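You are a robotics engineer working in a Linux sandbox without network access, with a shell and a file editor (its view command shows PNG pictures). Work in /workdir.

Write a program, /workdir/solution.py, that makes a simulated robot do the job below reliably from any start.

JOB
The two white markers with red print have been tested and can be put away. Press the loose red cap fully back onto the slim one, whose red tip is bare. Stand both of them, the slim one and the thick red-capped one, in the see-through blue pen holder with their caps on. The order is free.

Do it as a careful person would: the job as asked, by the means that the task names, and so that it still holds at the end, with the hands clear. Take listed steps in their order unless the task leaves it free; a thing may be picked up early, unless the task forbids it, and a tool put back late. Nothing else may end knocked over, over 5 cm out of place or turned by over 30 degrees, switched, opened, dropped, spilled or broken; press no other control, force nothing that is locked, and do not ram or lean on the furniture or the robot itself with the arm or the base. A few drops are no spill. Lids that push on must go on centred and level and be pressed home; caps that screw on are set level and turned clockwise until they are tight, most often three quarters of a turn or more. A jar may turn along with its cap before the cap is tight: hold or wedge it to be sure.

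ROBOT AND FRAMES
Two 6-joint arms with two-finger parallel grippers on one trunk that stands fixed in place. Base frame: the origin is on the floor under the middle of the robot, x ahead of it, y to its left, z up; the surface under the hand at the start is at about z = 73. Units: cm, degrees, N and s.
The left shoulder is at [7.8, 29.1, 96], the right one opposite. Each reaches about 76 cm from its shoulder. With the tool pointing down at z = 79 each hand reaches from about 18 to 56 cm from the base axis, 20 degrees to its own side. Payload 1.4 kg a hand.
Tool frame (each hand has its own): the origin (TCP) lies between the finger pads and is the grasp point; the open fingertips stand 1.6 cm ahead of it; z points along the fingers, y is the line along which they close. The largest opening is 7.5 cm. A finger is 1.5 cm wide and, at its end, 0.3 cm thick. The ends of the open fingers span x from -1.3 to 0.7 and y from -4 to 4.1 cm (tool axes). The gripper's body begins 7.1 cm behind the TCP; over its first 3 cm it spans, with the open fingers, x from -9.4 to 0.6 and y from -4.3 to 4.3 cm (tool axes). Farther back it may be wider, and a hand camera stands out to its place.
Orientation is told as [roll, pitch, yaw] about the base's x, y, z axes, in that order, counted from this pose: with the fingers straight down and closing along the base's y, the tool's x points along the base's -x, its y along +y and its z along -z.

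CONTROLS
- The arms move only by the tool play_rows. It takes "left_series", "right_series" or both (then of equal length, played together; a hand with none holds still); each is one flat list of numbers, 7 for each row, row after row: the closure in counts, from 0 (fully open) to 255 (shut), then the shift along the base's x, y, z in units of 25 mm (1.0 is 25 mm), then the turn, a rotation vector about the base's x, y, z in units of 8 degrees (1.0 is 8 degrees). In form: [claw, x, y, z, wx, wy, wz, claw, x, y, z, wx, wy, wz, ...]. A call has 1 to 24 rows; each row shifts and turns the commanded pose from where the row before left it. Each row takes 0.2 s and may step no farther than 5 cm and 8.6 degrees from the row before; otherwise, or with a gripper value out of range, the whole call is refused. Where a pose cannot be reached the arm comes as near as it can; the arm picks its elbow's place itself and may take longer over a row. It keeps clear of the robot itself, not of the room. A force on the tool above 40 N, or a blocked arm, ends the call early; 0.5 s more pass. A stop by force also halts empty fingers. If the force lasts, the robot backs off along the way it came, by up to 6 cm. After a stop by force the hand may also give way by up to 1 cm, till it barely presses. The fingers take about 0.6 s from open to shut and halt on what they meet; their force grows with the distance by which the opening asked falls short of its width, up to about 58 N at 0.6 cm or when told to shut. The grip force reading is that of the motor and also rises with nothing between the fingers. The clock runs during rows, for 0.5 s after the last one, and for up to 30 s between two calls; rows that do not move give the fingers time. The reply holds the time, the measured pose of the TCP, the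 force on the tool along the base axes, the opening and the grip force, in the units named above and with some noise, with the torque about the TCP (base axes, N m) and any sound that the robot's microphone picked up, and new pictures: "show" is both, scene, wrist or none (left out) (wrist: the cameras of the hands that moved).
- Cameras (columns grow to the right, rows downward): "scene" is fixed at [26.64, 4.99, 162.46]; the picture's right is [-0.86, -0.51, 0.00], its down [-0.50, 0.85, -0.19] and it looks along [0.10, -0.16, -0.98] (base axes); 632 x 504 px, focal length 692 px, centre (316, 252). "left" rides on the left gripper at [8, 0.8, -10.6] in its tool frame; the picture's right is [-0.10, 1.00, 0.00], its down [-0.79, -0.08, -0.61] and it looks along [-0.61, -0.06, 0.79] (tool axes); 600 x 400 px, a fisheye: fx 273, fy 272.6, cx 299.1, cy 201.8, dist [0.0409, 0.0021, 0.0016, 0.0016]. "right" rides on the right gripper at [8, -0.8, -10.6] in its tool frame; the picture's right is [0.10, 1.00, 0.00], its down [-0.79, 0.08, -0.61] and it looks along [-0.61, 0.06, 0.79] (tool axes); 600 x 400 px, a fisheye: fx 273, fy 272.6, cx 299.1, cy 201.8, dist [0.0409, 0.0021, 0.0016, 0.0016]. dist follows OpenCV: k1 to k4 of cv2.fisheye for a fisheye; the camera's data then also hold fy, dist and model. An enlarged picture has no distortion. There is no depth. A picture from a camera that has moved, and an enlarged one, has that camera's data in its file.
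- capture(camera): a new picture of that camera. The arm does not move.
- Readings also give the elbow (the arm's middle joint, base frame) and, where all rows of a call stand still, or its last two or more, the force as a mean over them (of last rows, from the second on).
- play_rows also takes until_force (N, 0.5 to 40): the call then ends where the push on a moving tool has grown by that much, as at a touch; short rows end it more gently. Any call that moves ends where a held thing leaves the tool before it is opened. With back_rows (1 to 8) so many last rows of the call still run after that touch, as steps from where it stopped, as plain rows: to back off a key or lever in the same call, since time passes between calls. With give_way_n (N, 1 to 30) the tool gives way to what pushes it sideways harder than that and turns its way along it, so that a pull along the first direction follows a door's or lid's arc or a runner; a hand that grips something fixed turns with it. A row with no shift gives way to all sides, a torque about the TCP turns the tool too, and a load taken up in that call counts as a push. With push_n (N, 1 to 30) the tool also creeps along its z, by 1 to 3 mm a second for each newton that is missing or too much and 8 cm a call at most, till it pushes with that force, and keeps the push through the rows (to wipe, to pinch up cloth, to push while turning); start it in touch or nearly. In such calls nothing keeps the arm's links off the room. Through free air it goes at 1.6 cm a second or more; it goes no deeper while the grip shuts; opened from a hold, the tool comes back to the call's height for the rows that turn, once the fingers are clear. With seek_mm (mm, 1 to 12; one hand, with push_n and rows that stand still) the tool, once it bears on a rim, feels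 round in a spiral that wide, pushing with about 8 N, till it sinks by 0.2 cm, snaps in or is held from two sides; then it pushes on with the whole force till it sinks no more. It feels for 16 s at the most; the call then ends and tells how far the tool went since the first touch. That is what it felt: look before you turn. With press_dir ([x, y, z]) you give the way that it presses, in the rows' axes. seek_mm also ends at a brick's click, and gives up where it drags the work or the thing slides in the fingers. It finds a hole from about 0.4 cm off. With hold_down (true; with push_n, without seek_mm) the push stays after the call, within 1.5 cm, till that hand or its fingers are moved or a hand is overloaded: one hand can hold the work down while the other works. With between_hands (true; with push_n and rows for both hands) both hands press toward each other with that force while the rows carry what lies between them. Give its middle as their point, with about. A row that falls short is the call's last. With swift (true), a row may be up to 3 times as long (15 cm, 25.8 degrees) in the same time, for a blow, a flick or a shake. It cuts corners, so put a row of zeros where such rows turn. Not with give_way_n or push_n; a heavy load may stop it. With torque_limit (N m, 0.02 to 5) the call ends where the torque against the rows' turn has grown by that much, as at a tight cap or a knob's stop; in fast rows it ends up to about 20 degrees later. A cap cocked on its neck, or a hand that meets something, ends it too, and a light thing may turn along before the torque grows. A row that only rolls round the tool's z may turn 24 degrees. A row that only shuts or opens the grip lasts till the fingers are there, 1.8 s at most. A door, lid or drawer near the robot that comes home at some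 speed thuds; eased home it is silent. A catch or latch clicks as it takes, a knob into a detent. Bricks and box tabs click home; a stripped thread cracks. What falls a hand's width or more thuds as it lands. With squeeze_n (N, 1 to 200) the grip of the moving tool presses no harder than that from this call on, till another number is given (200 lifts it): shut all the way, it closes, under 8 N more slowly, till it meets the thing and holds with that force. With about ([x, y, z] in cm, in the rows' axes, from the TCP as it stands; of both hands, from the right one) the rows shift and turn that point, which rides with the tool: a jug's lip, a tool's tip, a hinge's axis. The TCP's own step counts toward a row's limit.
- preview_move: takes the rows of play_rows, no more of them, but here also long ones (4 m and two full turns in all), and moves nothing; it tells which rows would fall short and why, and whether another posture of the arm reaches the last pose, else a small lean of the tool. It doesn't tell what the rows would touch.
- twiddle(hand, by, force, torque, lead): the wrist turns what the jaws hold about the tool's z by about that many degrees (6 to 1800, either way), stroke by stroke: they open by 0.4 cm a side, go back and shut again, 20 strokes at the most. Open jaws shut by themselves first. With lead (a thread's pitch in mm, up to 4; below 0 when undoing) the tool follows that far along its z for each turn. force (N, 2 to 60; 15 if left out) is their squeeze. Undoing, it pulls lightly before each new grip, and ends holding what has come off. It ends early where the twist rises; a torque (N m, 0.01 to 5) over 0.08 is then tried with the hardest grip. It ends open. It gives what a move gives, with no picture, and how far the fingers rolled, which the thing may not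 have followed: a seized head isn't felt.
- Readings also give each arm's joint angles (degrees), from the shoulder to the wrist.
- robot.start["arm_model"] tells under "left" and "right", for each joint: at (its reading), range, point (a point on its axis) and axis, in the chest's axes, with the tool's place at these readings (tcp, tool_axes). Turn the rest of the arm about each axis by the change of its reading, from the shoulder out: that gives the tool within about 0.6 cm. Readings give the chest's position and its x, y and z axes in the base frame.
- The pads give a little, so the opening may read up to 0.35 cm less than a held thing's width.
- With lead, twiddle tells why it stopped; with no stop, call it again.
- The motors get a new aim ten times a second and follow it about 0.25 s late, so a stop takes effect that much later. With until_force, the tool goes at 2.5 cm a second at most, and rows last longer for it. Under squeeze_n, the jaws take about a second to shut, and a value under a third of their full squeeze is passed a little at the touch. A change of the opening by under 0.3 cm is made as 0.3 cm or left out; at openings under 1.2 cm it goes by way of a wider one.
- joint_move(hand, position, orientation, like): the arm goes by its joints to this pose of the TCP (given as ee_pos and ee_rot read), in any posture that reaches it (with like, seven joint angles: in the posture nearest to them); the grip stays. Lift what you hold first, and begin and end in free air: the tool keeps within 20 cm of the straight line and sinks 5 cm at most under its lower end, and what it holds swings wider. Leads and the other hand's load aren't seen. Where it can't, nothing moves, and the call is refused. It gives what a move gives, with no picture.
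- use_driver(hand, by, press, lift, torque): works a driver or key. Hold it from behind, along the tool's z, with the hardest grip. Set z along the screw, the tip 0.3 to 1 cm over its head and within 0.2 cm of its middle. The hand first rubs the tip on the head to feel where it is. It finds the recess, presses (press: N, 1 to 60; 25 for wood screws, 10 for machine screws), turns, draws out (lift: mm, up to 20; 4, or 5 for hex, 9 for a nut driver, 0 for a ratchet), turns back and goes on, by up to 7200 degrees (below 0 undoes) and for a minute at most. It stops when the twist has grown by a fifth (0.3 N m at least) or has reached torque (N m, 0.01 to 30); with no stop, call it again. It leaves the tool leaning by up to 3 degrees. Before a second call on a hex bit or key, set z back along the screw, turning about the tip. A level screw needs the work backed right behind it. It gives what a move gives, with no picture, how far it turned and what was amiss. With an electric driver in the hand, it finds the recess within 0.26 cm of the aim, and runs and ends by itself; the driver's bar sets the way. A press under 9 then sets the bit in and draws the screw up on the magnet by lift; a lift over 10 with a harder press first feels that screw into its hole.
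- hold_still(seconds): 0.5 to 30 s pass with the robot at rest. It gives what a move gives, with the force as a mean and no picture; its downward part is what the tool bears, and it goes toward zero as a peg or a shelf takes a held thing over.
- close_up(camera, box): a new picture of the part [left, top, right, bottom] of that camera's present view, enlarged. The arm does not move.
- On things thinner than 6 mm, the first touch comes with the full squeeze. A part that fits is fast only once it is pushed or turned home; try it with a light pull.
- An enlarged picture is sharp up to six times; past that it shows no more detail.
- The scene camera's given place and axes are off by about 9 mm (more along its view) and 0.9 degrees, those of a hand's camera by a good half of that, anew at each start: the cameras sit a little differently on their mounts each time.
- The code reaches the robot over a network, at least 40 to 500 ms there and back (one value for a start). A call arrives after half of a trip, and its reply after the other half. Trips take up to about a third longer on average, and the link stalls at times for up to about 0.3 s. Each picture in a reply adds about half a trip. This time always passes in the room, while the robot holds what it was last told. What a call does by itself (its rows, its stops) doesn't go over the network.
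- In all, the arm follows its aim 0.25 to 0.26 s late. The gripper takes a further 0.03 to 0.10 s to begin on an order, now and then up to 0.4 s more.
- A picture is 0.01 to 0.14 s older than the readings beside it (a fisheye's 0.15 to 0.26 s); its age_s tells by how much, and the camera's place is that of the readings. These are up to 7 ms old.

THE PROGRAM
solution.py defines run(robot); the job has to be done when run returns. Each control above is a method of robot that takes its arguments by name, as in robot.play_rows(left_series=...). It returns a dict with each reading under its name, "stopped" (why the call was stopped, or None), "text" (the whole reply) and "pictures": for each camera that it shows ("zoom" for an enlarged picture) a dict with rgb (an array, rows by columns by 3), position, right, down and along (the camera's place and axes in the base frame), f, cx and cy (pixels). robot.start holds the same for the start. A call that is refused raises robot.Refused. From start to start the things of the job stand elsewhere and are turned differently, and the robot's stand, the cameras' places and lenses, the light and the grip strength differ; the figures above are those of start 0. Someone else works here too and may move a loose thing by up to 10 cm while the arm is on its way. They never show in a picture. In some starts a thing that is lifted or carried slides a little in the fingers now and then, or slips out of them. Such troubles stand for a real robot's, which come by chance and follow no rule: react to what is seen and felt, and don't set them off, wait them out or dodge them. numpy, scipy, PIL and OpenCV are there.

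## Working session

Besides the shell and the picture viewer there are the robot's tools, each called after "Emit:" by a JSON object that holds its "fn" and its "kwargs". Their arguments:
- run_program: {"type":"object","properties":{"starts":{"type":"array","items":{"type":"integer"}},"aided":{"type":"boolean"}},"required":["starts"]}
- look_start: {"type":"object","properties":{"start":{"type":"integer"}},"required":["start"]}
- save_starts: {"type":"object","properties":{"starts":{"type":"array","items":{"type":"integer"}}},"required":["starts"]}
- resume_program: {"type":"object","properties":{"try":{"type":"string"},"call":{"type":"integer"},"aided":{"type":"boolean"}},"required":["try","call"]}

Start 0 reads:
time: 0.0
left_ee_pos: [37.31, 12.99, 92.94]
left_ee_rot: [-0.6, -0.3, -0.1]
left_ft_force: [-0.1, 0.2, 0.7]
left_torque: [-0.04, 0.01, 0.02]
left_finger_gap: 7.5
left_grip_force: 0.0
left_joint angles: [25.3, 27.5, 0.0, 81.8, 70.2, 89.6, 25.2]
left_elbow: [18.8, 23.9, 119.38]
right_ee_pos: [33.23, -21.36, 92.93]
right_ee_rot: [0.5, -0.2, -0.1]
right_ft_force: [0.1, -0.4, -1.3]
right_torque: [0.03, 0.01, 0.0]
right_finger_gap: 7.5
right_grip_force: 0.1
right_joint angles: [15.1, 12.9, 0.0, 101.8, 65.0, 89.6, 15.2]
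right_elbow: [13.59, -27.91, 121.69]
chest position: [-0.0, 0.01, 95.99]
chest axes: [[1.0, -0.0004, 0.0], [0.0004, 1.0, 0.0], [0.0, 0.0, 1.0]]
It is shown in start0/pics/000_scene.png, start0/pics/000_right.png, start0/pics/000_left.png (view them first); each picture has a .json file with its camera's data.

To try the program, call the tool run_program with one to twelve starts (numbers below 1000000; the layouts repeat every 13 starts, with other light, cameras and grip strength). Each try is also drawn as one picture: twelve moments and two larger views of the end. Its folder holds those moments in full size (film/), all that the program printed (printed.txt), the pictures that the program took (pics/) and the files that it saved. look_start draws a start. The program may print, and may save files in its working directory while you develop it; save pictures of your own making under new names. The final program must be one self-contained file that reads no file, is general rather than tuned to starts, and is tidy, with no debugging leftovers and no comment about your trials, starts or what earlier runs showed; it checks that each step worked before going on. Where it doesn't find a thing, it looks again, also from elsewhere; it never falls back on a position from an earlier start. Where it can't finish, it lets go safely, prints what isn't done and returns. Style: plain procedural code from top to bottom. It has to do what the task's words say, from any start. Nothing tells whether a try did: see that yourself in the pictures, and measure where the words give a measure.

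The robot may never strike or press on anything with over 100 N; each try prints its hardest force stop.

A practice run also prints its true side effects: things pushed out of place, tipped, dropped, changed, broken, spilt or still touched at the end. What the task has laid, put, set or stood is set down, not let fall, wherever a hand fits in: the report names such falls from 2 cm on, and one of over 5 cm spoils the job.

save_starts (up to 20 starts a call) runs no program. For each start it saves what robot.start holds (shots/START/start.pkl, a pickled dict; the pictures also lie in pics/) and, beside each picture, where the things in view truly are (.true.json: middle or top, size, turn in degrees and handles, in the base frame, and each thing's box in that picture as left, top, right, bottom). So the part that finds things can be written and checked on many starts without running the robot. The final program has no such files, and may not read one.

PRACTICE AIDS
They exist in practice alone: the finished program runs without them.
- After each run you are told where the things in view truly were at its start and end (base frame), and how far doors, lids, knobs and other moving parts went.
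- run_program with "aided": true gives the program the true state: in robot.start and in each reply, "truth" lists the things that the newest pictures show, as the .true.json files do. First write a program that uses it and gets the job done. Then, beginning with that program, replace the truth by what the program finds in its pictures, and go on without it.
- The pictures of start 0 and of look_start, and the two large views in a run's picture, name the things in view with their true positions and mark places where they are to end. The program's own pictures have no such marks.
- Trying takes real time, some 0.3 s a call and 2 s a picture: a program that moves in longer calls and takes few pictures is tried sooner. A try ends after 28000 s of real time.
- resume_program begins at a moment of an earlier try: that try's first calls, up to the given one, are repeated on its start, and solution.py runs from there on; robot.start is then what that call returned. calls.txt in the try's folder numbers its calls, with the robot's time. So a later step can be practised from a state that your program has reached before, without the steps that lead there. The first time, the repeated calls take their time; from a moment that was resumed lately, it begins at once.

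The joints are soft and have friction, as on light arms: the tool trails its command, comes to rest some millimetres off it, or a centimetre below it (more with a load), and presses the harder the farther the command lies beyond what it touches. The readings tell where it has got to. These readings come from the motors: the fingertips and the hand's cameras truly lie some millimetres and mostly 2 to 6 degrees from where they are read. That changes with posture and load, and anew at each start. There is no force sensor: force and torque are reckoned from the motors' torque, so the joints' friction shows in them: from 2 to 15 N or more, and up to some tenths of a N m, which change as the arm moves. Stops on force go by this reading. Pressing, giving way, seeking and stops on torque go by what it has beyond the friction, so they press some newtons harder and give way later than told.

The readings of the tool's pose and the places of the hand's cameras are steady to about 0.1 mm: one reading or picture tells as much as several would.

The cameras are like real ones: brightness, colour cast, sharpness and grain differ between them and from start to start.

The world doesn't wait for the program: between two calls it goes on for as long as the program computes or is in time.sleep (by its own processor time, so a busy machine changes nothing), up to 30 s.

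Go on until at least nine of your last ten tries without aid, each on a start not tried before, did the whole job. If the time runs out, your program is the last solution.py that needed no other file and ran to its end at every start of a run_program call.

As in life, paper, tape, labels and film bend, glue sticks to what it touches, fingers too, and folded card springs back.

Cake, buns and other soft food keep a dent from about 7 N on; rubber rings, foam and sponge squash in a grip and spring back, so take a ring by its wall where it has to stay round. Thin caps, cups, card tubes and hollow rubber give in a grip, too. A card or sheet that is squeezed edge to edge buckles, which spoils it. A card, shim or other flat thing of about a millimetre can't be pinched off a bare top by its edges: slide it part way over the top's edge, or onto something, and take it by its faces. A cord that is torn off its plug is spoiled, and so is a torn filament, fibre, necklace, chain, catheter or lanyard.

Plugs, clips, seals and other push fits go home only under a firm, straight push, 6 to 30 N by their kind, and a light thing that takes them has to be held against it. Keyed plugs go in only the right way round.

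```bash
cd /workdir; ls -laR . | head -50; cat start0/pics/*.json; nproc; free -g; python3 -c "import cv2, scipy, numpy; print(cv2.__version__, scipy.__version__, numpy.__version__)"; pip list 2>/dev/null
```

```text
.:
total 16
drwxr-xr-x  4 agent agent 4096 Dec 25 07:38 .
drwxr-xr-x 22 root  root  4096 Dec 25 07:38 ..
drwxr-xr-x  2 agent agent 4096 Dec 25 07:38 pics
drwxr-xr-x  3 agent agent 4096 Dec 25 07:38 start0

./pics:
total 8
drwxr-xr-x 2 agent agent 4096 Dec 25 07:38 .
drwxr-xr-x 4 agent agent 4096 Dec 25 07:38 ..

./start0:
total 12
drwxr-xr-x 3 agent agent 4096 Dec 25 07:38 .
drwxr-xr-x 4 agent agent 4096 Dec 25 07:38 ..
drwxr-xr-x 2 agent agent 4096 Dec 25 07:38 pics

./start0/pics:
total 1096
drwxr-xr-x 2 agent agent   4096 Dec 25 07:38 .
drwxr-xr-x 3 agent agent   4096 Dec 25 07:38 ..
-rw-r--r-- 1 agent agent    272 Jan  1  1970 000_left.json
-rw-r--r-- 1 agent agent 345722 Jan  1  1970 000_left.png
-rw-r--r-- 1 agent agent    272 Jan  1  1970 000_right.json
-rw-r--r-- 1 agent agent 336310 Jan  1  1970 000_right.png
-rw-r--r-- 1 agent agent    196 Jan  1  1970 000_scene.json
-rw-r--r-- 1 agent agent 412771 Jan  1  1970 000_scene.png
{"position": [29.29, 13.91, 103.58], "right": [0.1009, 0.9948, -0.0101], "down": [0.7826, -0.073, 0.6182], "along": [0.6143, -0.0703, -0.7859], "f": 273.0, "cx": 299.1, "cy": 201.8, "fy": 272.6, "dist": [0.0409, 0.0021, 0.0016, 0.0016], "model": "fisheye", "age_s": 0.207}{"position": [25.26, -22.24, 103.47], "right": [-0.0957, 0.9953, 0.0078], "down": [0.7845, 0.0707, 0.6161], "along": [0.6127, 0.0651, -0.7876], "f": 273.0, "cx": 299.1, "cy": 201.8, "fy": 272.6, "dist": [0.0409, 0.0021, 0.0016, 0.0016], "model": "fisheye", "age_s": 0.197}{"position": [26.64, 4.99, 162.46], "right": [-0.8609, -0.5088, 0.0], "down": [-0.4997, 0.8456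, -0.1879], "along": [0.0956, -0.1618, -0.9822], "f": 692.4, "cx": 316.0, "cy": 252.0, "age_s": 0.089}2
               total        used        free      shared  buff/cache   available
Mem:               3           0           3           0           0           3
Swap:              0           0           0
4.12.0 1.16.1 2.3.5
```

View /workdir/start0/pics/000_scene.png

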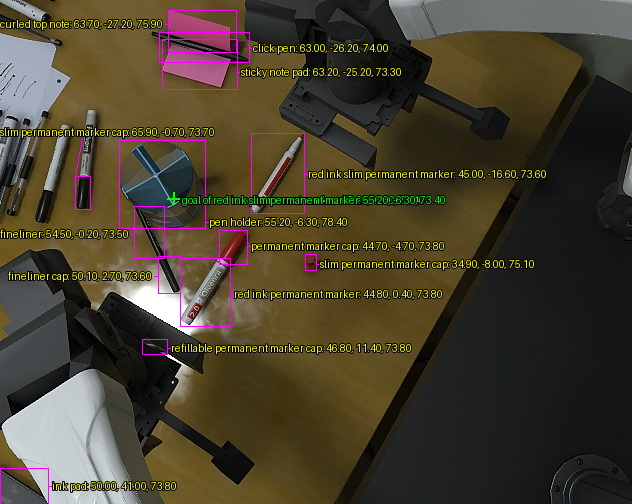

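View /workdir/start0/pics/000_right.png

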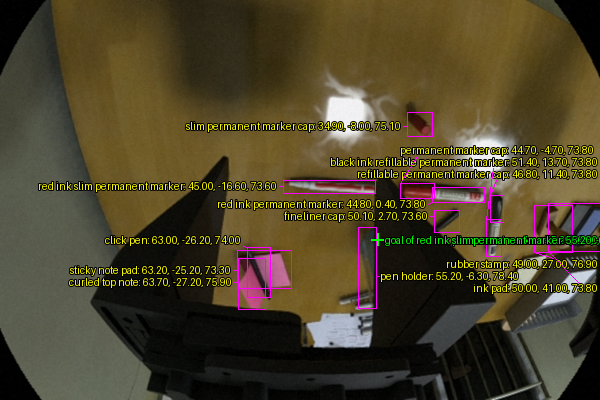

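View /workdir/start0/pics/000_left.png

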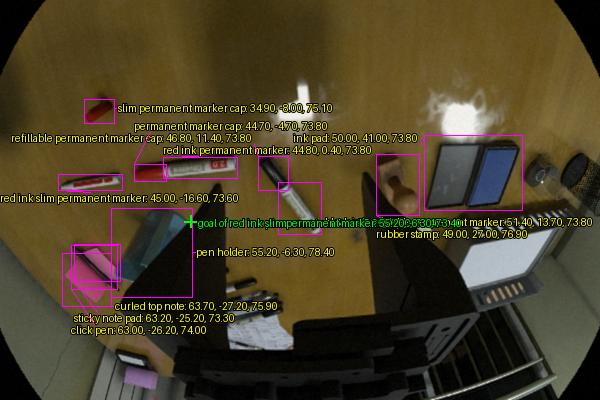

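Emit:
{"fn": "save_starts", "kwargs": {"starts": [0,1,2,3,4,5,6,7,8,9,10,11,12,13,14,15,16,17,18,19]}}

```text
shots/0: start.pkl, pics/000_scene.true.json, pics/000_right.true.json, pics/000_left.true.json
shots/1: start.pkl, pics/000_scene.true.json, pics/000_right.true.json, pics/000_left.true.json
shots/2: start.pkl, pics/000_scene.true.json, pics/000_right.true.json, pics/000_left.true.json
shots/3: start.pkl, pics/000_scene.true.json, pics/000_right.true.json, pics/000_left.true.json
shots/4: start.pkl, pics/000_scene.true.json, pics/000_right.true.json, pics/000_left.true.json
shots/5: start.pkl, pics/000_scene.true.json, pics/000_right.true.json, pics/000_left.true.json
start 6: the simulator could not run this start; take another
shots/7: start.pkl, pics/000_scene.true.json, pics/000_right.true.json, pics/000_left.true.json
shots/8: start.pkl, pics/000_scene.true.json, pics/000_right.true.json, pics/000_left.true.json
shots/9: start.pkl, pics/000_scene.true.json, pics/000_right.true.json, pics/000_left.true.json
shots/10: start.pkl, pics/000_scene.true.json, pics/000_right.true.json, pics/000_left.true.json
shots/11: start.pkl, pics/000_scene.true.json, pics/000_right.true.json, pics/000_left.true.json
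shots/12: start.pkl, pics/000_scene.true.json, pics/000_right.true.json, pics/000_left.true.json
shots/13: start.pkl, pics/000_scene.true.json, pics/000_right.true.json, pics/000_left.true.json
shots/14: start.pkl, pics/000_scene.true.json, pics/000_right.true.json, pics/000_left.true.json
shots/15: start.pkl, pics/000_scene.true.json, pics/000_right.true.json, pics/000_left.true.json
shots/16: start.pkl, pics/000_scene.true.json, pics/000_right.true.json, pics/000_left.true.json
shots/17: start.pkl, pics/000_scene.true.json, pics/000_right.true.json, pics/000_left.true.json
shots/18: start.pkl, pics/000_scene.true.json, pics/000_right.true.json, pics/000_left.true.json
start 19: the simulator could not run this start; take another
```

```bash
cd /workdir; ls -R shots/0; cat shots/0/pics/000_scene.true.json; python3 -c "
import pickle
s=pickle.load(open('shots/0/start.pkl','rb'))
for k,v in s.items():
    if k=='pictures':
        for c,p in v.items(): print(c,{a:(b if a!='rgb' else b.shape) for a,b in p.items()})
    else: print(k,v)
"
```

```text
shots/0:
pics
start.pkl

shots/0/pics:
000_left.json
000_left.png
000_left.true.json
000_right.json
000_right.png
000_right.true.json
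000_scene.json
000_scene.png
000_scene.true.json
{"time_s": 0.0, "things": [{"name": "red ink permanent marker", "centre": [44.8, 0.4, 73.8], "size": [1.7, 1.7, 12.9], "yaw": 179.0, "tilt": 90, "foot_top_z": [72.7, 75.0], "box": [180, 258, 230, 326]}, {"name": "pen holder", "top": [55.2, -6.3, 73.4], "size": [5.7, 5.7], "yaw": -153.0}, {"name": "red ink slim permanent marker", "centre": [45.0, -16.6, 73.6], "size": [1.3, 1.3, 12.7], "yaw": 180.0, "tilt": 90, "foot_top_z": [72.7, 74.5], "box": [251, 133, 304, 213]}, {"name": "refillable permanent marker cap", "centre": [46.8, 11.4, 73.8], "size": [1.9, 1.7, 4.4], "yaw": 117.0, "tilt": 90, "foot_top_z": [73.0, 74.7], "box": [142, 339, 167, 354]}, {"name": "slim permanent marker cap", "centre": [34.9, -8.0, 75.1], "size": [1.5, 1.3, 4.3], "yaw": 180.0, "tilt": 0, "foot_top_z": [73.0, 77.3], "box": [305, 254, 316, 270]}, {"name": "black ink refillable permanent marker", "centre": [51.4, 13.7, 73.8], "size": [1.7, 1.7, 12.9], "yaw": 117.0, "tilt": 90, "foot_top_z": [73.0, 74.7]}, {"name": "rubber stamp", "centre": [49.0, 27.0, 76.9], "size": [6.2, 3.2, 7.8], "yaw": -160.0, "tilt": 0, "foot_top_z": [73.0, 80.8], "handles": [[49.0, 27.0, 79.1]]}, {"name": "fineliner cap", "centre": [50.1, 2.7, 73.6], "size": [1.2, 1.0, 5.0], "yaw": 56.0, "tilt": 90, "foot_top_z": [72.8, 74.3], "box": [158, 256, 180, 293]}, {"name": "permanent marker cap", "centre": [44.7, -4.7, 73.8], "size": [1.9, 1.7, 4.4], "yaw": 179.0, "tilt": 90, "foot_top_z": [72.6, 75.0], "box": [219, 230, 247, 264]}, {"name": "fineliner", "centre": [54.5, -0.2, 73.5], "size": [0.9, 0.9, 13.5], "yaw": 56.0, "tilt": 90, "foot_top_z": [72.9, 74.1], "box": [134, 206, 164, 258]}, {"name": "pen holder", "centre": [55.2, -6.3, 78.4], "size": [8.9, 8.9, 10.9], "yaw": -153.0, "tilt":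 0, "foot_top_z": [73.0, 83.9], "box": [119, 140, 205, 228]}, {"name": "curled top note", "centre": [63.7, -27.2, 75.9], "corners": [[59.8, -29.6, 73.6], [68.2, -27.5, 73.6], [67.7, -25.4, 74.8], [59.3, -27.5, 74.8]], "top_z": 79.0, "own_corners": [[68.0, -26.7, 79.0], [59.6, -28.8, 79.0], [59.8, -29.6, 73.6], [68.2, -27.5, 73.6]], "lies_open": 0.36, "box": [168, 10, 236, 52]}, {"name": "sticky note pad", "centre": [63.2, -25.2, 73.3], "size": [8.6, 7.2, 0.6], "yaw": -166.0, "tilt": 0, "foot_top_z": [73.0, 73.5], "box": [162, 39, 237, 89]}, {"name": "click pen", "centre": [63.0, -26.2, 74.0], "size": [1.2, 1.0, 12.8], "yaw": 104.0, "tilt": 90, "foot_top_z": [73.4, 74.6], "box": [159, 32, 249, 62]}, {"name": "slim permanent marker cap", "centre": [65.9, -0.7, 73.7], "size": [1.5, 1.3, 4.3], "yaw": 28.0, "tilt": 90, "foot_top_z": [73.0, 74.3], "box": [75, 176, 90, 209]}, {"name": "ink pad", "centre": [50.0, 41.0, 73.8], "size": [11.0, 14.4, 1.6], "yaw": 180.0, "tilt": 0, "foot_top_z": [73.0, 74.6], "box": [0, 468, 48, 504]}]}stopped None
text time: 0.0
left_ee_pos: [37.31, 12.99, 92.94]
left_ee_rot: [-0.6, -0.3, -0.1]
left_ft_force: [-0.1, 0.2, 0.7]
left_torque: [-0.04, 0.01, 0.02]
left_finger_gap: 7.5
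left_grip_force: 0.0
left_joint angles: [25.3, 27.5, 0.0, 81.8, 70.2, 89.6, 25.2]
left_elbow: [18.8, 23.9, 119.38]
right_ee_pos: [33.23, -21.36, 92.93]
right_ee_rot: [0.5, -0.2, -0.1]
right_ft_force: [0.1, -0.4, -1.3]
right_torque: [0.03, 0.01, 0.0]
right_finger_gap: 7.5
right_grip_force: 0.1
right_joint angles: [15.1, 12.9, 0.0, 101.8, 65.0, 89.6, 15.2]
right_elbow: [13.59, -27.91, 121.69]
chest position: [-0.0, 0.01, 95.99]
chest axes: [[1.0, -0.0004, 0.0], [0.0004, 1.0, 0.0], [0.0, 0.0, 1.0]]
time 0.0
left_ee_pos [37.31, 12.99, 92.94]
left_ee_rot [-0.6, -0.3, -0.1]
left_ft_force [-0.1, 0.2, 0.7]
left_torque [-0.04, 0.01, 0.02]
left_finger_gap 7.5
left_grip_force 0.0
left_joint angles [25.3, 27.5, 0.0, 81.8, 70.2, 89.6, 25.2]
left_elbow [18.8, 23.9, 119.38]
right_ee_pos [33.23, -21.36, 92.93]
right_ee_rot [0.5, -0.2, -0.1]
right_ft_force [0.1, -0.4, -1.3]
right_torque [0.03, 0.01, 0.0]
right_finger_gap 7.5
right_grip_force 0.1
right_joint angles [15.1, 12.9, 0.0, 101.8, 65.0, 89.6, 15.2]
right_elbow [13.59, -27.91, 121.69]
chest position [-0.0, 0.01, 95.99]
chest axes [[1.0, -0.0004, 0.0], [0.0004, 1.0, 0.0], [0.0, 0.0, 1.0]]
scene {'position': array([ 26.64,   4.99, 162.46]), 'right': array([-0.8609, -0.5088,  0.    ]), 'down': array([-0.4997,  0.8456, -0.1879]), 'along': array([ 0.0956, -0.1618, -0.9822]), 'f': 692.4, 'cx': 316.0, 'cy': 252.0, 'age_s': 0.089, 'rgb': (504, 632, 3)}
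right {'position': array([ 25.26, -22.24, 103.47]), 'right': array([-0.0957,  0.9953,  0.0078]), 'down': array([0.7845, 0.0707, 0.6161]), 'along': array([ 0.6127,  0.0651, -0.7876]), 'f': 273.0, 'cx': 299.1, 'cy': 201.8, 'fy': 272.6, 'dist': array([0.0409, 0.0021, 0.0016, 0.0016]), 'model': 'fisheye', 'age_s': 0.197, 'rgb': (400, 600, 3)}
left {'position': array([ 29.29,  13.91, 103.58]), 'right': array([ 0.1009,  0.9948, -0.0101]), 'down': array([ 0.7826, -0.073 ,  0.6182]), 'along': array([ 0.6143, -0.0703, -0.7859]), 'f': 273.0, 'cx': 299.1, 'cy': 201.8, 'fy': 272.6, 'dist': array([0.0409, 0.0021, 0.0016, 0.0016]), 'model': 'fisheye', 'age_s': 0.207, 'rgb': (400, 600, 3)}
arm_model {'left': {'at': [25.31, 27.46, 0.0, 81.82, 70.15, 89.57, 25.19], 'range': [[-148.0, 173.0], [-88.0, 118.0], [0.0, 0.0], [2.0, 175.0], [-88.0, 88.0], [2.0, 178.0], [-118.0, 118.0]], 'point': [[6.0, 30.0, -4.09], [7.81, 29.14, 0.0], [7.81, 29.14, 0.0], [18.81, 23.94, 23.43], [41.51, 13.2, 21.0], [45.15, 11.48, 13.64], [41.6, 13.13, 10.07]], 'axis': [[0.0, 0.0, -1.0], [0.4276, 0.904, 0.0], [0.0, 0.0, 0.0], [0.4276, 0.904, 0.0], [0.4276, 0.904, 0.0], [0.9039, -0.4276, 0.01], [-0.0058, 0.011, 0.9999]], 'slides': [False, False, False, False, False, False, False], 'tcp': [37.27, 13.0, -3.05], 'tool_axes': [[-1.0, 0.0022, -0.0058], [0.0023, 0.9999, -0.011], [0.0058, -0.011, -0.9999]]}, 'right': {'at': [15.13, 12.91, 0.0, 101.75, 65.04, 89.6, 15.18], 'range': [[-148.0, 173.0], [-88.0, 118.0], [0.0, 0.0], [2.0, 175.0], [-88.0, 88.0], [2.0, 178.0], [-118.0, 118.0]], 'point': [[6.0, -30.0, -4.09], [7.93, -29.48, 0.0], [7.93, -29.48, 0.0], [13.62, -27.94, 25.73], [37.53, -21.47, 20.96], [41.38, -20.43, 13.58], [37.58, -21.44, 10.03]], 'axis': [[0.0, 0.0, 1.0], [-0.261, 0.9653, 0.0], [0.0, 0.0, 0.0], [-0.261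, 0.9653, 0.0], [-0.261, 0.9653, 0.0], [-0.9653, -0.261, -0.0052], [0.0032, 0.0081, -1.0]], 'slides': [False, False, False, False, False, False, False], 'tcp': [33.22, -21.33, -3.08], 'tool_axes': [[-1.0, 0.0009, -0.0032], [0.0009, 1.0, 0.0081], [0.0032, 0.0081, -1.0]]}}
```

```bash
cd /workdir; mkdir -p dev; cat > dev/sum.py <<'E'
import json,glob,pickle,os
for s in sorted(int(x) for x in os.listdir('shots')):
    if not os.path.exists(f'shots/{s}/start.pkl'): continue
    st=pickle.load(open(f'shots/{s}/start.pkl','rb'))
    print('==',s,'L',st['left_ee_pos'],'R',st['right_ee_pos'],'cam',st['pictures']['scene']['position'],st['pictures']['scene']['along'],st['pictures']['scene']['f'], st['chest position'])
    seen={}
    for c in ['scene','left','right']:
        for t in json.load(open(f'shots/{s}/pics/000_{c}.true.json'))['things']:
            if 'centre' in t: seen[(t['name'],tuple(t['centre']))]=t
    for k,t in sorted(seen.items()):
        if t['name'] in('pen holder','red ink permanent marker','red ink slim permanent marker','slim permanent marker cap','permanent marker cap'):
            print('   ',t['name'],t['centre'],t.get('size'),t.get('yaw'),t.get('tilt'),t.get('foot_top_z'))
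E
python3 dev/sum.py
python3 -c "
from PIL import Image
import os
ss=[s for s in range(20) if os.path.exists(f'shots/{s}/start.pkl')]
for j in range(3):
    W=Image.new('RGB',(632*3,504*2))
    for i,s in enumerate(ss[j*6:j*6+6]):
        W.paste(Image.open(f'shots/{s}/pics/000_scene.png'),(632*(i%3),504*(i//3)))
    W.save(f'dev/m{j}.png')
"
```

```text
== 0 L [37.31, 12.99, 92.94] R [33.23, -21.36, 92.93] cam [ 26.64   4.99 162.46] [ 0.0956 -0.1618 -0.9822] 692.4 [-0.0, 0.01, 95.99]
    pen holder [55.2, -6.3, 78.4] [8.9, 8.9, 10.9] -153.0 0 [73.0, 83.9]
    permanent marker cap [44.7, -4.7, 73.8] [1.9, 1.7, 4.4] 179.0 90 [72.6, 75.0]
    red ink permanent marker [44.8, 0.4, 73.8] [1.7, 1.7, 12.9] 179.0 90 [72.7, 75.0]
    red ink slim permanent marker [45.0, -16.6, 73.6] [1.3, 1.3, 12.7] 180.0 90 [72.7, 74.5]
    slim permanent marker cap [34.9, -8.0, 75.1] [1.5, 1.3, 4.3] 180.0 0 [73.0, 77.3]
    slim permanent marker cap [65.9, -0.7, 73.7] [1.5, 1.3, 4.3] 28.0 90 [73.0, 74.3]
== 1 L [31.06, 12.27, 99.36] R [25.85, -8.11, 98.26] cam [ 37.95  -3.33 162.71] [-0.0034  0.0633 -0.998 ] 692.4 [-0.01, 0.01, 95.98]
    pen holder [58.8, -1.6, 78.4] [8.9, 8.9, 10.9] 71.0 0 [73.0, 83.9]
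    permanent marker cap [49.7, 5.3, 73.8] [1.9, 1.7, 4.4] 179.0 90 [72.6, 75.0]
    red ink permanent marker [49.8, 10.4, 73.8] [1.7, 1.7, 12.9] 179.0 90 [72.7, 75.0]
    red ink slim permanent marker [50.0, -6.6, 73.6] [1.3, 1.3, 12.7] 180.0 90 [72.7, 74.5]
    slim permanent marker cap [39.9, 2.0, 75.1] [1.5, 1.3, 4.3] 180.0 0 [73.0, 77.3]
== 2 L [30.0, 14.49, 98.77] R [31.56, -10.56, 98.07] cam [  5.03   9.72 158.61] [ 0.3538 -0.1117 -0.9286] 587.4 [0.0, -0.0, 96.01]
    pen holder [48.6, -3.0, 78.4] [8.9, 8.9, 10.9] 45.0 0 [73.0, 83.9]
    permanent marker cap [39.7, 5.3, 73.8] [1.9, 1.7, 4.4] 179.0 90 [72.6, 75.0]
    red ink permanent marker [39.8, 10.4, 73.8] [1.7, 1.7, 12.9] 179.0 90 [72.7, 75.0]
    red ink slim permanent marker [40.0, -6.6, 73.6] [1.3, 1.3, 12.7] 180.0 90 [72.7, 74.5]
    slim permanent marker cap [29.9, 2.0, 75.1] [1.5, 1.3, 4.3] 180.0 0 [73.0, 77.3]
    slim permanent marker cap [60.9, 9.3, 73.7] [1.5, 1.3, 4.3] 28.0 90 [73.0, 74.3]
== 3 L [36.26, 15.48, 93.0] R [30.84, -12.94, 101.16] cam [ 14.26   2.34 161.72] [ 0.2169 -0.0186 -0.976 ] 535.4 [-0.0, 0.0, 95.99]
    pen holder [50.2, -4.5, 78.4] [8.9, 8.9, 10.9] 12.0 0 [73.0, 83.9]
    permanent marker cap [39.7, 0.3, 73.8] [1.9, 1.7, 4.4] 179.0 90 [72.6, 75.0]
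    red ink permanent marker [39.8, 5.4, 73.8] [1.7, 1.7, 12.9] 179.0 90 [72.7, 75.0]
    red ink slim permanent marker [40.0, -11.6, 73.6] [1.3, 1.3, 12.7] 180.0 90 [72.7, 74.5]
    slim permanent marker cap [29.9, -3.0, 75.1] [1.5, 1.3, 4.3] 180.0 0 [73.0, 77.3]
    slim permanent marker cap [60.9, 4.3, 73.7] [1.5, 1.3, 4.3] 28.0 90 [73.0, 74.3]
== 4 L [25.96, 8.08, 98.97] R [36.79, -27.42, 92.91] cam [ 18.02 -13.58 196.22] [ 0.2024  0.0695 -0.9768] 692.4 [-0.02, -0.01, 95.99]
    pen holder [59.8, -9.7, 78.4] [8.9, 8.9, 10.9] 158.0 0 [73.0, 83.9]
    permanent marker cap [49.7, -4.7, 73.8] [1.9, 1.7, 4.4] 179.0 90 [72.6, 75.0]
    red ink permanent marker [49.8, 0.4, 73.8] [1.7, 1.7, 12.9] 179.0 90 [72.7, 75.0]
    red ink slim permanent marker [50.0, -16.6, 73.6] [1.3, 1.3, 12.7] 180.0 90 [72.7, 74.5]
    slim permanent marker cap [39.9, -8.0, 75.1] [1.5, 1.3, 4.3] 180.0 0 [73.0, 77.3]
== 5 L [31.68, 10.08, 98.45] R [28.56, -17.23, 101.72] cam [ 61.76 -18.52 158.4 ] [-0.319   0.2036 -0.9256] 651.5 [-0.01, -0.02, 96.02]
    pen holder [60.0, -8.1, 78.4] [8.9, 8.9, 10.9] 87.0 0 [73.0, 83.9]
    permanent marker cap [49.7, -4.7, 73.8] [1.9, 1.7, 4.4] 179.0 90 [72.6, 75.0]
    red ink permanent marker [49.8, 0.4, 73.8] [1.7, 1.7, 12.9] 179.0 90 [72.7, 75.0]
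    red ink slim permanent marker [50.0, -16.6, 73.6] [1.3, 1.3, 12.7] 180.0 90 [72.7, 74.5]
    slim permanent marker cap [39.9, -8.0, 75.1] [1.5, 1.3, 4.3] 180.0 0 [73.0, 77.3]
== 7 L [29.88, 14.76, 99.46] R [31.44, -10.94, 98.2] cam [ 41.74   6.01 163.23] [-0.1236 -0.0917 -0.9881] 692.4 [-0.0, 0.01, 96.0]
    pen holder [56.1, -1.5, 78.4] [8.9, 8.9, 10.9] 82.0 0 [73.0, 83.9]
    permanent marker cap [44.7, 5.3, 73.8] [1.9, 1.7, 4.4] 179.0 90 [72.6, 75.0]
    red ink permanent marker [44.8, 10.4, 73.8] [1.7, 1.7, 12.9] 179.0 90 [72.7, 75.0]
    red ink slim permanent marker [45.0, -6.6, 73.6] [1.3, 1.3, 12.7] 180.0 90 [72.7, 74.5]
    slim permanent marker cap [34.9, 2.0, 75.1] [1.5, 1.3, 4.3] 180.0 0 [73.0, 77.3]
    slim permanent marker cap [65.9, 9.3, 73.7] [1.5, 1.3, 4.3] 28.0 90 [73.0, 74.3]
== 8 L [28.65, 42.36, 95.25] R [30.78, -24.59, 101.66] cam [ 23.58   7.71 169.94] [ 0.1344 -0.0051 -0.9909] 552.9 [0.01, 0.01, 96.0]
    pen holder [53.9, -10.3, 78.4] [8.9, 8.9, 10.9] -23.0 0 [73.0, 83.9]
    permanent marker cap [44.7, -4.7, 73.8] [1.9, 1.7, 4.4] 179.0 90 [72.6, 75.0]
    red ink permanent marker [44.8, 0.4, 73.8] [1.7, 1.7, 12.9] 179.0 90 [72.7, 75.0]
    red ink slim permanent marker [45.0, -16.6, 73.6] [1.3, 1.3, 12.7] 180.0 90 [72.7, 74.5]
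    slim permanent marker cap [34.9, -8.0, 75.1] [1.5, 1.3, 4.3] 180.0 0 [73.0, 77.3]
== 9 L [27.16, 44.91, 99.35] R [30.9, -12.27, 99.05] cam [ 39.19  26.3  169.34] [-0.053  -0.3111 -0.9489] 692.4 [-0.03, -0.0, 96.01]
    pen holder [56.0, -3.9, 78.4] [8.9, 8.9, 10.9] 9.0 0 [73.0, 83.9]
    permanent marker cap [44.7, 0.3, 73.8] [1.9, 1.7, 4.4] 179.0 90 [72.6, 75.0]
    red ink permanent marker [44.8, 5.4, 73.8] [1.7, 1.7, 12.9] 179.0 90 [72.7, 75.0]
    red ink slim permanent marker [45.0, -11.6, 73.6] [1.3, 1.3, 12.7] 180.0 90 [72.7, 74.5]
    slim permanent marker cap [34.9, -3.0, 75.1] [1.5, 1.3, 4.3] 180.0 0 [73.0, 77.3]
== 10 L [26.41, 7.44, 100.86] R [30.86, -24.47, 101.84] cam [ 23.93 -11.43 162.32] [ 0.1331  0.0923 -0.9868] 692.4 [-0.01, -0.0, 96.0]
    pen holder [54.2, -9.3, 78.4] [8.9, 8.9, 10.9] -69.0 0 [73.0, 83.9]
    permanent marker cap [44.7, -4.7, 73.8] [1.9, 1.7, 4.4] 179.0 90 [72.6, 75.0]
    red ink permanent marker [44.8, 0.4, 73.8] [1.7, 1.7, 12.9] 179.0 90 [72.7, 75.0]
    red ink slim permanent marker [49.0, -17.3, 73.6] [1.3, 1.3, 12.7] 172.0 90 [72.7, 74.5]
    slim permanent marker cap [34.9, -8.0, 75.1] [1.5, 1.3, 4.3] 180.0 0 [73.0, 77.3]
== 11 L [29.22, 41.85, 96.41] R [31.1, -24.21, 101.1] cam [ 21.31   4.55 170.31] [ 0.0286  0.0066 -0.9996] 409.5 [0.01, -0.01, 96.0]
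    pen holder [49.8, -11.6, 78.4] [8.9, 8.9, 10.9] 9.0 0 [73.0, 83.9]
    permanent marker cap [39.7, -4.7, 73.8] [1.9, 1.7, 4.4] 179.0 90 [72.6, 75.0]
    red ink permanent marker [39.8, 0.4, 73.8] [1.7, 1.7, 12.9] 179.0 90 [72.7, 75.0]
    red ink slim permanent marker [40.0, -16.6, 73.6] [1.3, 1.3, 12.7] 180.0 90 [72.7, 74.5]
    slim permanent marker cap [29.9, -8.0, 75.1] [1.5, 1.3, 4.3] 180.0 0 [73.0, 77.3]
== 12 L [32.01, 9.13, 93.03] R [36.27, -25.47, 95.59] cam [ 33.76  -4.77 162.9 ] [ 0.0802 -0.0022 -0.9968] 523.5 [-0.01, -0.0, 96.02]
    pen holder [59.5, -10.8, 78.4] [8.9, 8.9, 10.9] -28.0 0 [73.0, 83.9]
    permanent marker cap [49.7, -4.7, 73.8] [1.9, 1.7, 4.4] 179.0 90 [72.6, 75.0]
    red ink permanent marker [49.8, 0.4, 73.8] [1.7, 1.7, 12.9] 179.0 90 [72.7, 75.0]
    red ink slim permanent marker [50.0, -16.6, 73.6] [1.3, 1.3, 12.7] 180.0 90 [72.7, 74.5]
    slim permanent marker cap [39.9, -8.0, 75.1] [1.5, 1.3, 4.3] 180.0 0 [73.0, 77.3]
    slim permanent marker cap [70.9, -0.7, 73.7] [1.5, 1.3, 4.3] 28.0 90 [73.0, 74.3]
== 13 L [33.0, 5.94, 93.05] R [38.49, -21.95, 92.93] cam [ 18.78  -9.83 162.22] [ 0.2225  0.0525 -0.9735] 570.5 [0.01, -0.0, 95.98]
    pen holder [55.2, -6.3, 78.4] [8.9, 8.9, 10.9] -153.0 0 [73.0, 83.9]
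    permanent marker cap [44.7, -4.7, 73.8] [1.9, 1.7, 4.4] 179.0 90 [72.6, 75.0]
    red ink permanent marker [44.8, 0.4, 73.8] [1.7, 1.7, 12.9] 179.0 90 [72.7, 75.0]
    red ink slim permanent marker [45.0, -16.6, 73.6] [1.3, 1.3, 12.7] 180.0 90 [72.7, 74.5]
    slim permanent marker cap [34.9, -8.0, 75.1] [1.5, 1.3, 4.3] 180.0 0 [73.0, 77.3]
    slim permanent marker cap [65.9, -0.7, 73.7] [1.5, 1.3, 4.3] 28.0 90 [73.0, 74.3]
== 14 L [25.72, 46.8, 98.59] R [30.99, -11.72, 97.75] cam [ 54.96  23.92 166.99] [-0.1788 -0.264  -0.9478] 692.4 [-0.0, 0.01, 96.0]
    pen holder [58.8, -1.6, 78.4] [8.9, 8.9, 10.9] 71.0 0 [73.0, 83.9]
    permanent marker cap [49.7, 5.3, 73.8] [1.9, 1.7, 4.4] 179.0 90 [72.6, 75.0]
    red ink permanent marker [49.8, 10.4, 73.8] [1.7, 1.7, 12.9] 179.0 90 [72.7, 75.0]
    red ink slim permanent marker [50.0, -6.6, 73.6] [1.3, 1.3, 12.7] 180.0 90 [72.7, 74.5]
    slim permanent marker cap [39.9, 2.0, 75.1] [1.5, 1.3, 4.3] 180.0 0 [73.0, 77.3]
== 15 L [34.48, 19.31, 92.95] R [31.13, -11.75, 99.94] cam [ 17.49  -3.54 161.89] [ 0.1423  0.072  -0.9872] 647.8 [0.0, -0.02, 96.0]
    pen holder [48.6, -3.0, 78.4] [8.9, 8.9, 10.9] 45.0 0 [73.0, 83.9]
    permanent marker cap [39.7, 5.3, 73.8] [1.9, 1.7, 4.4] 179.0 90 [72.6, 75.0]
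    red ink permanent marker [39.8, 10.4, 73.8] [1.7, 1.7, 12.9] 179.0 90 [72.7, 75.0]
    red ink slim permanent marker [40.0, -6.6, 73.6] [1.3, 1.3, 12.7] 180.0 90 [72.7, 74.5]
    slim permanent marker cap [29.9, 2.0, 75.1] [1.5, 1.3, 4.3] 180.0 0 [73.0, 77.3]
    slim permanent marker cap [60.9, 9.3, 73.7] [1.5, 1.3, 4.3] 28.0 90 [73.0, 74.3]
== 16 L [31.98, 9.13, 93.04] R [30.39, -13.83, 98.17] cam [ 26.08   2.5  163.15] [ 0.0235 -0.0632 -0.9977] 692.4 [0.0, 0.0, 95.99]
    pen holder [50.2, -4.5, 78.4] [8.9, 8.9, 10.9] 12.0 0 [73.0, 83.9]
    permanent marker cap [39.7, 0.3, 73.8] [1.9, 1.7, 4.4] 179.0 90 [72.6, 75.0]
    red ink permanent marker [39.8, 5.4, 73.8] [1.7, 1.7, 12.9] 179.0 90 [72.7, 75.0]
    red ink slim permanent marker [40.0, -11.6, 73.6] [1.3, 1.3, 12.7] 180.0 90 [72.7, 74.5]
    slim permanent marker cap [29.9, -3.0, 75.1] [1.5, 1.3, 4.3] 180.0 0 [73.0, 77.3]
    slim permanent marker cap [60.9, 4.3, 73.7] [1.5, 1.3, 4.3] 28.0 90 [73.0, 74.3]
== 17 L [31.58, 10.64, 97.98] R [38.67, -22.38, 92.88] cam [ 27.38 -13.5  161.85] [ 0.1604  0.1201 -0.9797] 692.4 [-0.0, -0.0, 96.0]
    pen holder [59.8, -9.7, 78.4] [8.9, 8.9, 10.9] 158.0 0 [73.0, 83.9]
    permanent marker cap [49.7, -4.7, 73.8] [1.9, 1.7, 4.4] 179.0 90 [72.6, 75.0]
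    red ink permanent marker [49.8, 0.4, 73.8] [1.7, 1.7, 12.9] 179.0 90 [72.7, 75.0]
    red ink slim permanent marker [50.0, -16.6, 73.6] [1.3, 1.3, 12.7] 180.0 90 [72.7, 74.5]
    slim permanent marker cap [39.9, -8.0, 75.1] [1.5, 1.3, 4.3] 180.0 0 [73.0, 77.3]
== 18 L [26.11, 7.51, 99.76] R [33.36, -21.14, 98.72] cam [ 30.65  -9.83 162.63] [ 0.1129  0.0687 -0.9912] 664.3 [-0.01, 0.01, 95.99]
    pen holder [60.0, -8.1, 78.4] [8.9, 8.9, 10.9] 87.0 0 [73.0, 83.9]
    permanent marker cap [49.7, -4.7, 73.8] [1.9, 1.7, 4.4] 179.0 90 [72.6, 75.0]
    red ink permanent marker [49.8, 0.4, 73.8] [1.7, 1.7, 12.9] 179.0 90 [72.7, 75.0]
    red ink slim permanent marker [50.0, -16.6, 73.6] [1.3, 1.3, 12.7] 180.0 90 [72.7, 74.5]
    slim permanent marker cap [39.9, -8.0, 75.1] [1.5, 1.3, 4.3] 180.0 0 [73.0, 77.3]
```

View /workdir/dev/m0.png

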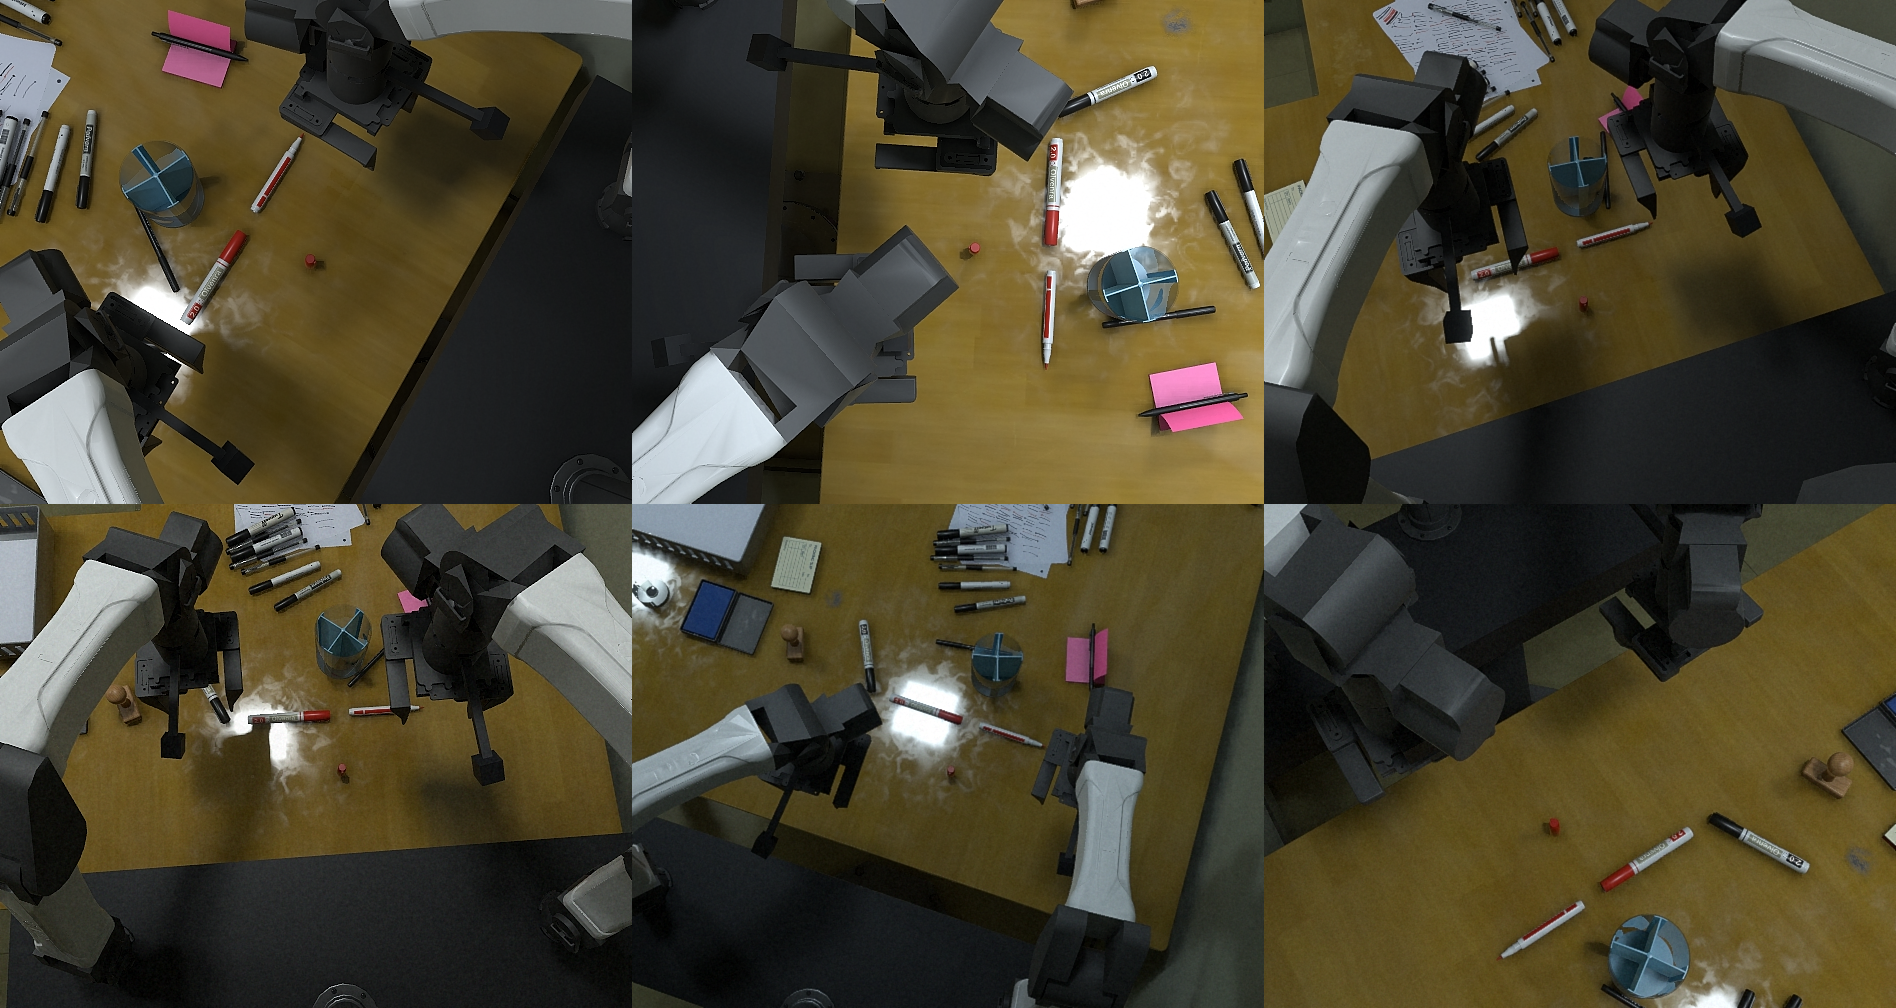

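View /workdir/dev/m1.png

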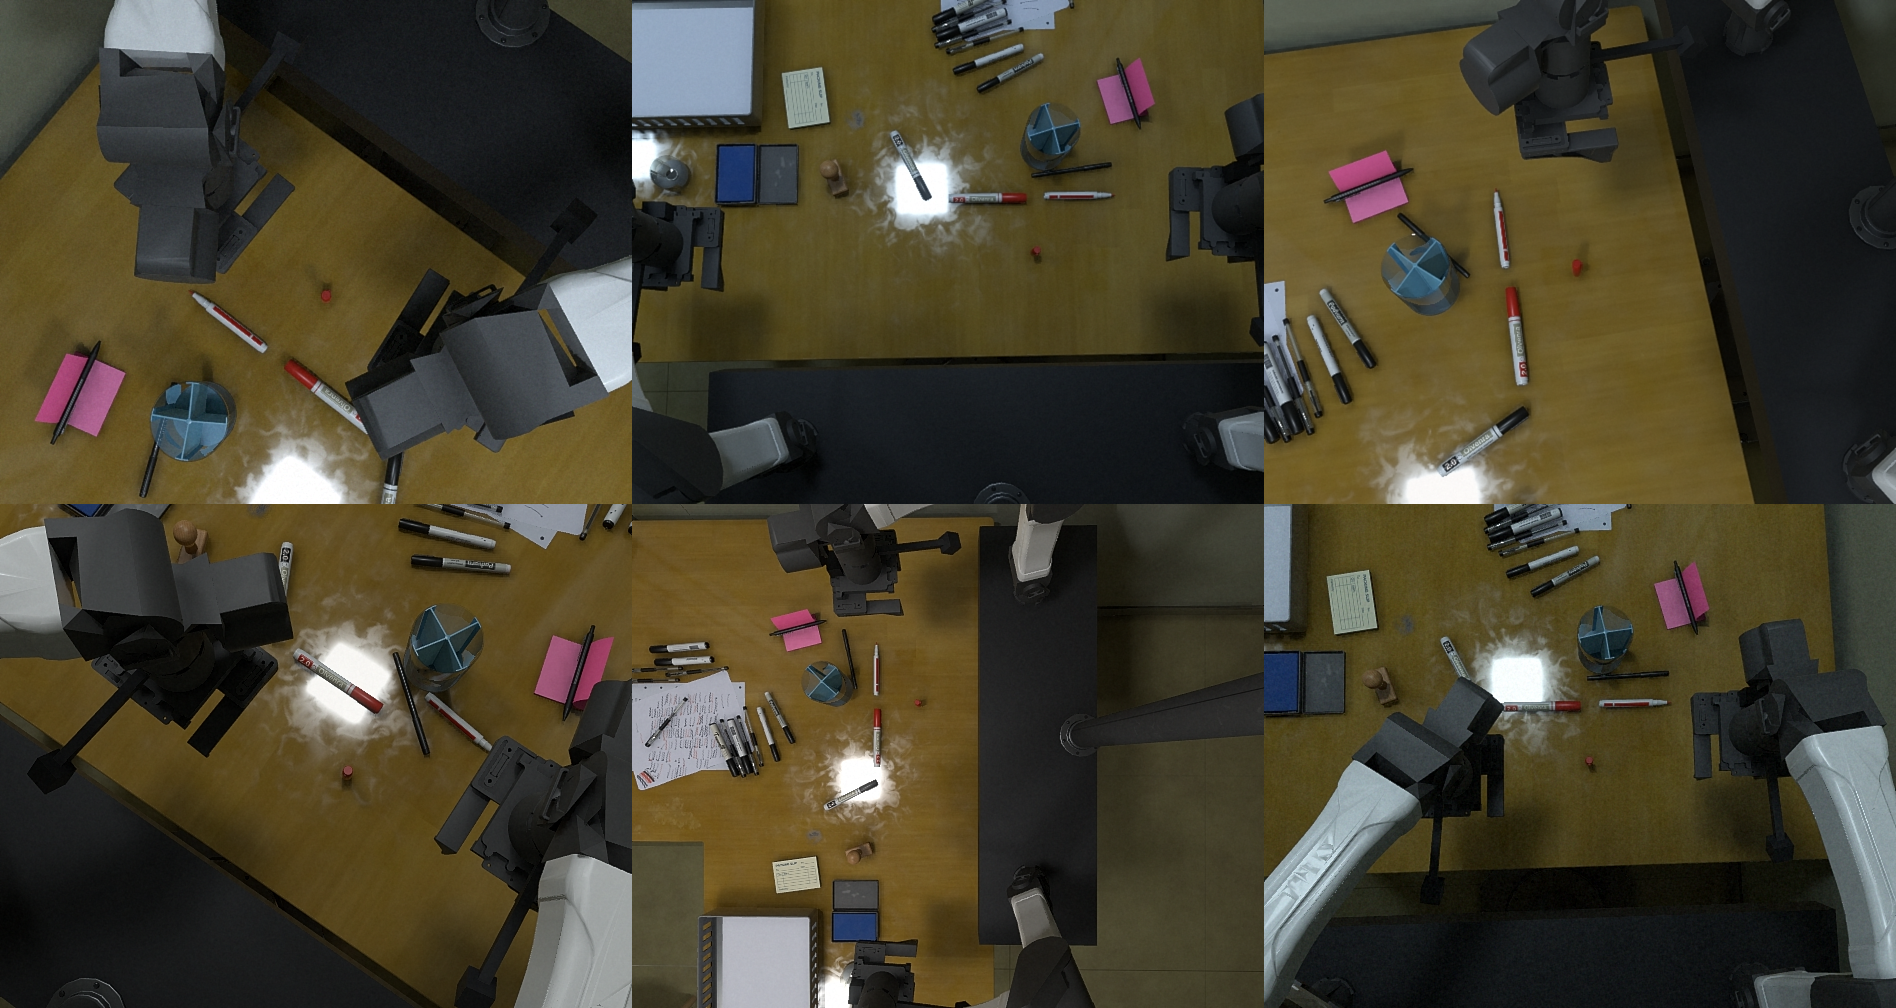

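```bash
cd /workdir; cat > solution.py <<'E'
import numpy as np, cv2
from scipy.spatial.transform import Rotation as Rot
R0=np.diag([-1.,1,-1])
def proj(p,X):
    d=np.array(X,float)-p['position']
    x,y,z=d@p['right'],d@p['down'],d@p['along']
    if p.get('model')=='fisheye':
        r=np.hypot(x,y);t=np.arctan2(r,z);k=p['dist']
        td=t*(1+k[0]*t**2+k[1]*t**4+k[2]*t**6+k[3]*t**8)
        return np.array([p['cx']+p['f']*td*x/r,p['cy']+p['fy']*td*y/r])
    return np.array([p['cx']+p['f']*x/z,p['cy']+p['f']*y/z])
def run(robot):
    s=robot.start
    print(s['truth'])
    sc=s['pictures']['scene']
    for X,h in [((39.9,2,75.1),40),((50,-6.6,73.6),65),((58.8,-1.6,80),65),((49.8,9,73.8),70)]:
        u,v=proj(sc,X)
        r=robot.close_up(camera='scene',box=[int(u-h),int(v-h),int(u+h),int(v+h)])
        print(r['text']); print({k:(v if k!='rgb' else v.shape) for k,v in r['pictures']['zoom'].items()})
    p=np.array(s['right_ee_pos'])
    d=(np.array([42,-3,84])-p)/10/2.5
    r=robot.play_rows(right_series=[0,*d,0,0,0]*10,show='both')
    print(r['text']); print(r.keys())
    w=r['pictures']['right']
    for X,h in [((39.9,2,75.1),50),((50,-10.6,73.6),50),((50,-6.6,73.6),100)]:
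        u,v=proj(w,X)
        r=robot.close_up(camera='right',box=[int(u-h),int(v-h),int(u+h),int(v+h)])
        print(r['text']); print({k:(v if k!='rgb' else v.shape) for k,v in r['pictures']['zoom'].items()})
    for i in range(8):
        r=robot.play_rows(right_series=[0,0.04,0,0,0,0,0])
        print(r['time'],r['right_ee_pos'],r['right_ee_rot'],r['right_ft_force'])
    for i in range(8):
        r=robot.play_rows(right_series=[0,0,0.04,0,0,0,0])
        print(r['time'],r['right_ee_pos'],r['right_ee_rot'],r['right_ft_force'])
    for i in range(8):
        r=robot.play_rows(right_series=[0,0,0,0.04,0,0,0])
        print(r['time'],r['right_ee_pos'],r['right_ee_rot'],r['right_ft_force'])
    for i in range(8):
        r=robot.play_rows(right_series=[0,0,-0.04,0,0,0,0])
        print(r['time'],r['right_ee_pos'],r['right_ee_rot'],r['right_ft_force'])
    r=robot.play_rows(right_series=[255,0,0,0,0,0,0],show='wrist')
    print(r['text'])
    r=robot.preview_move(right_series=[255,0,0,2,0,-11,0])
    print(r)
E
```

```text
(no output)
```

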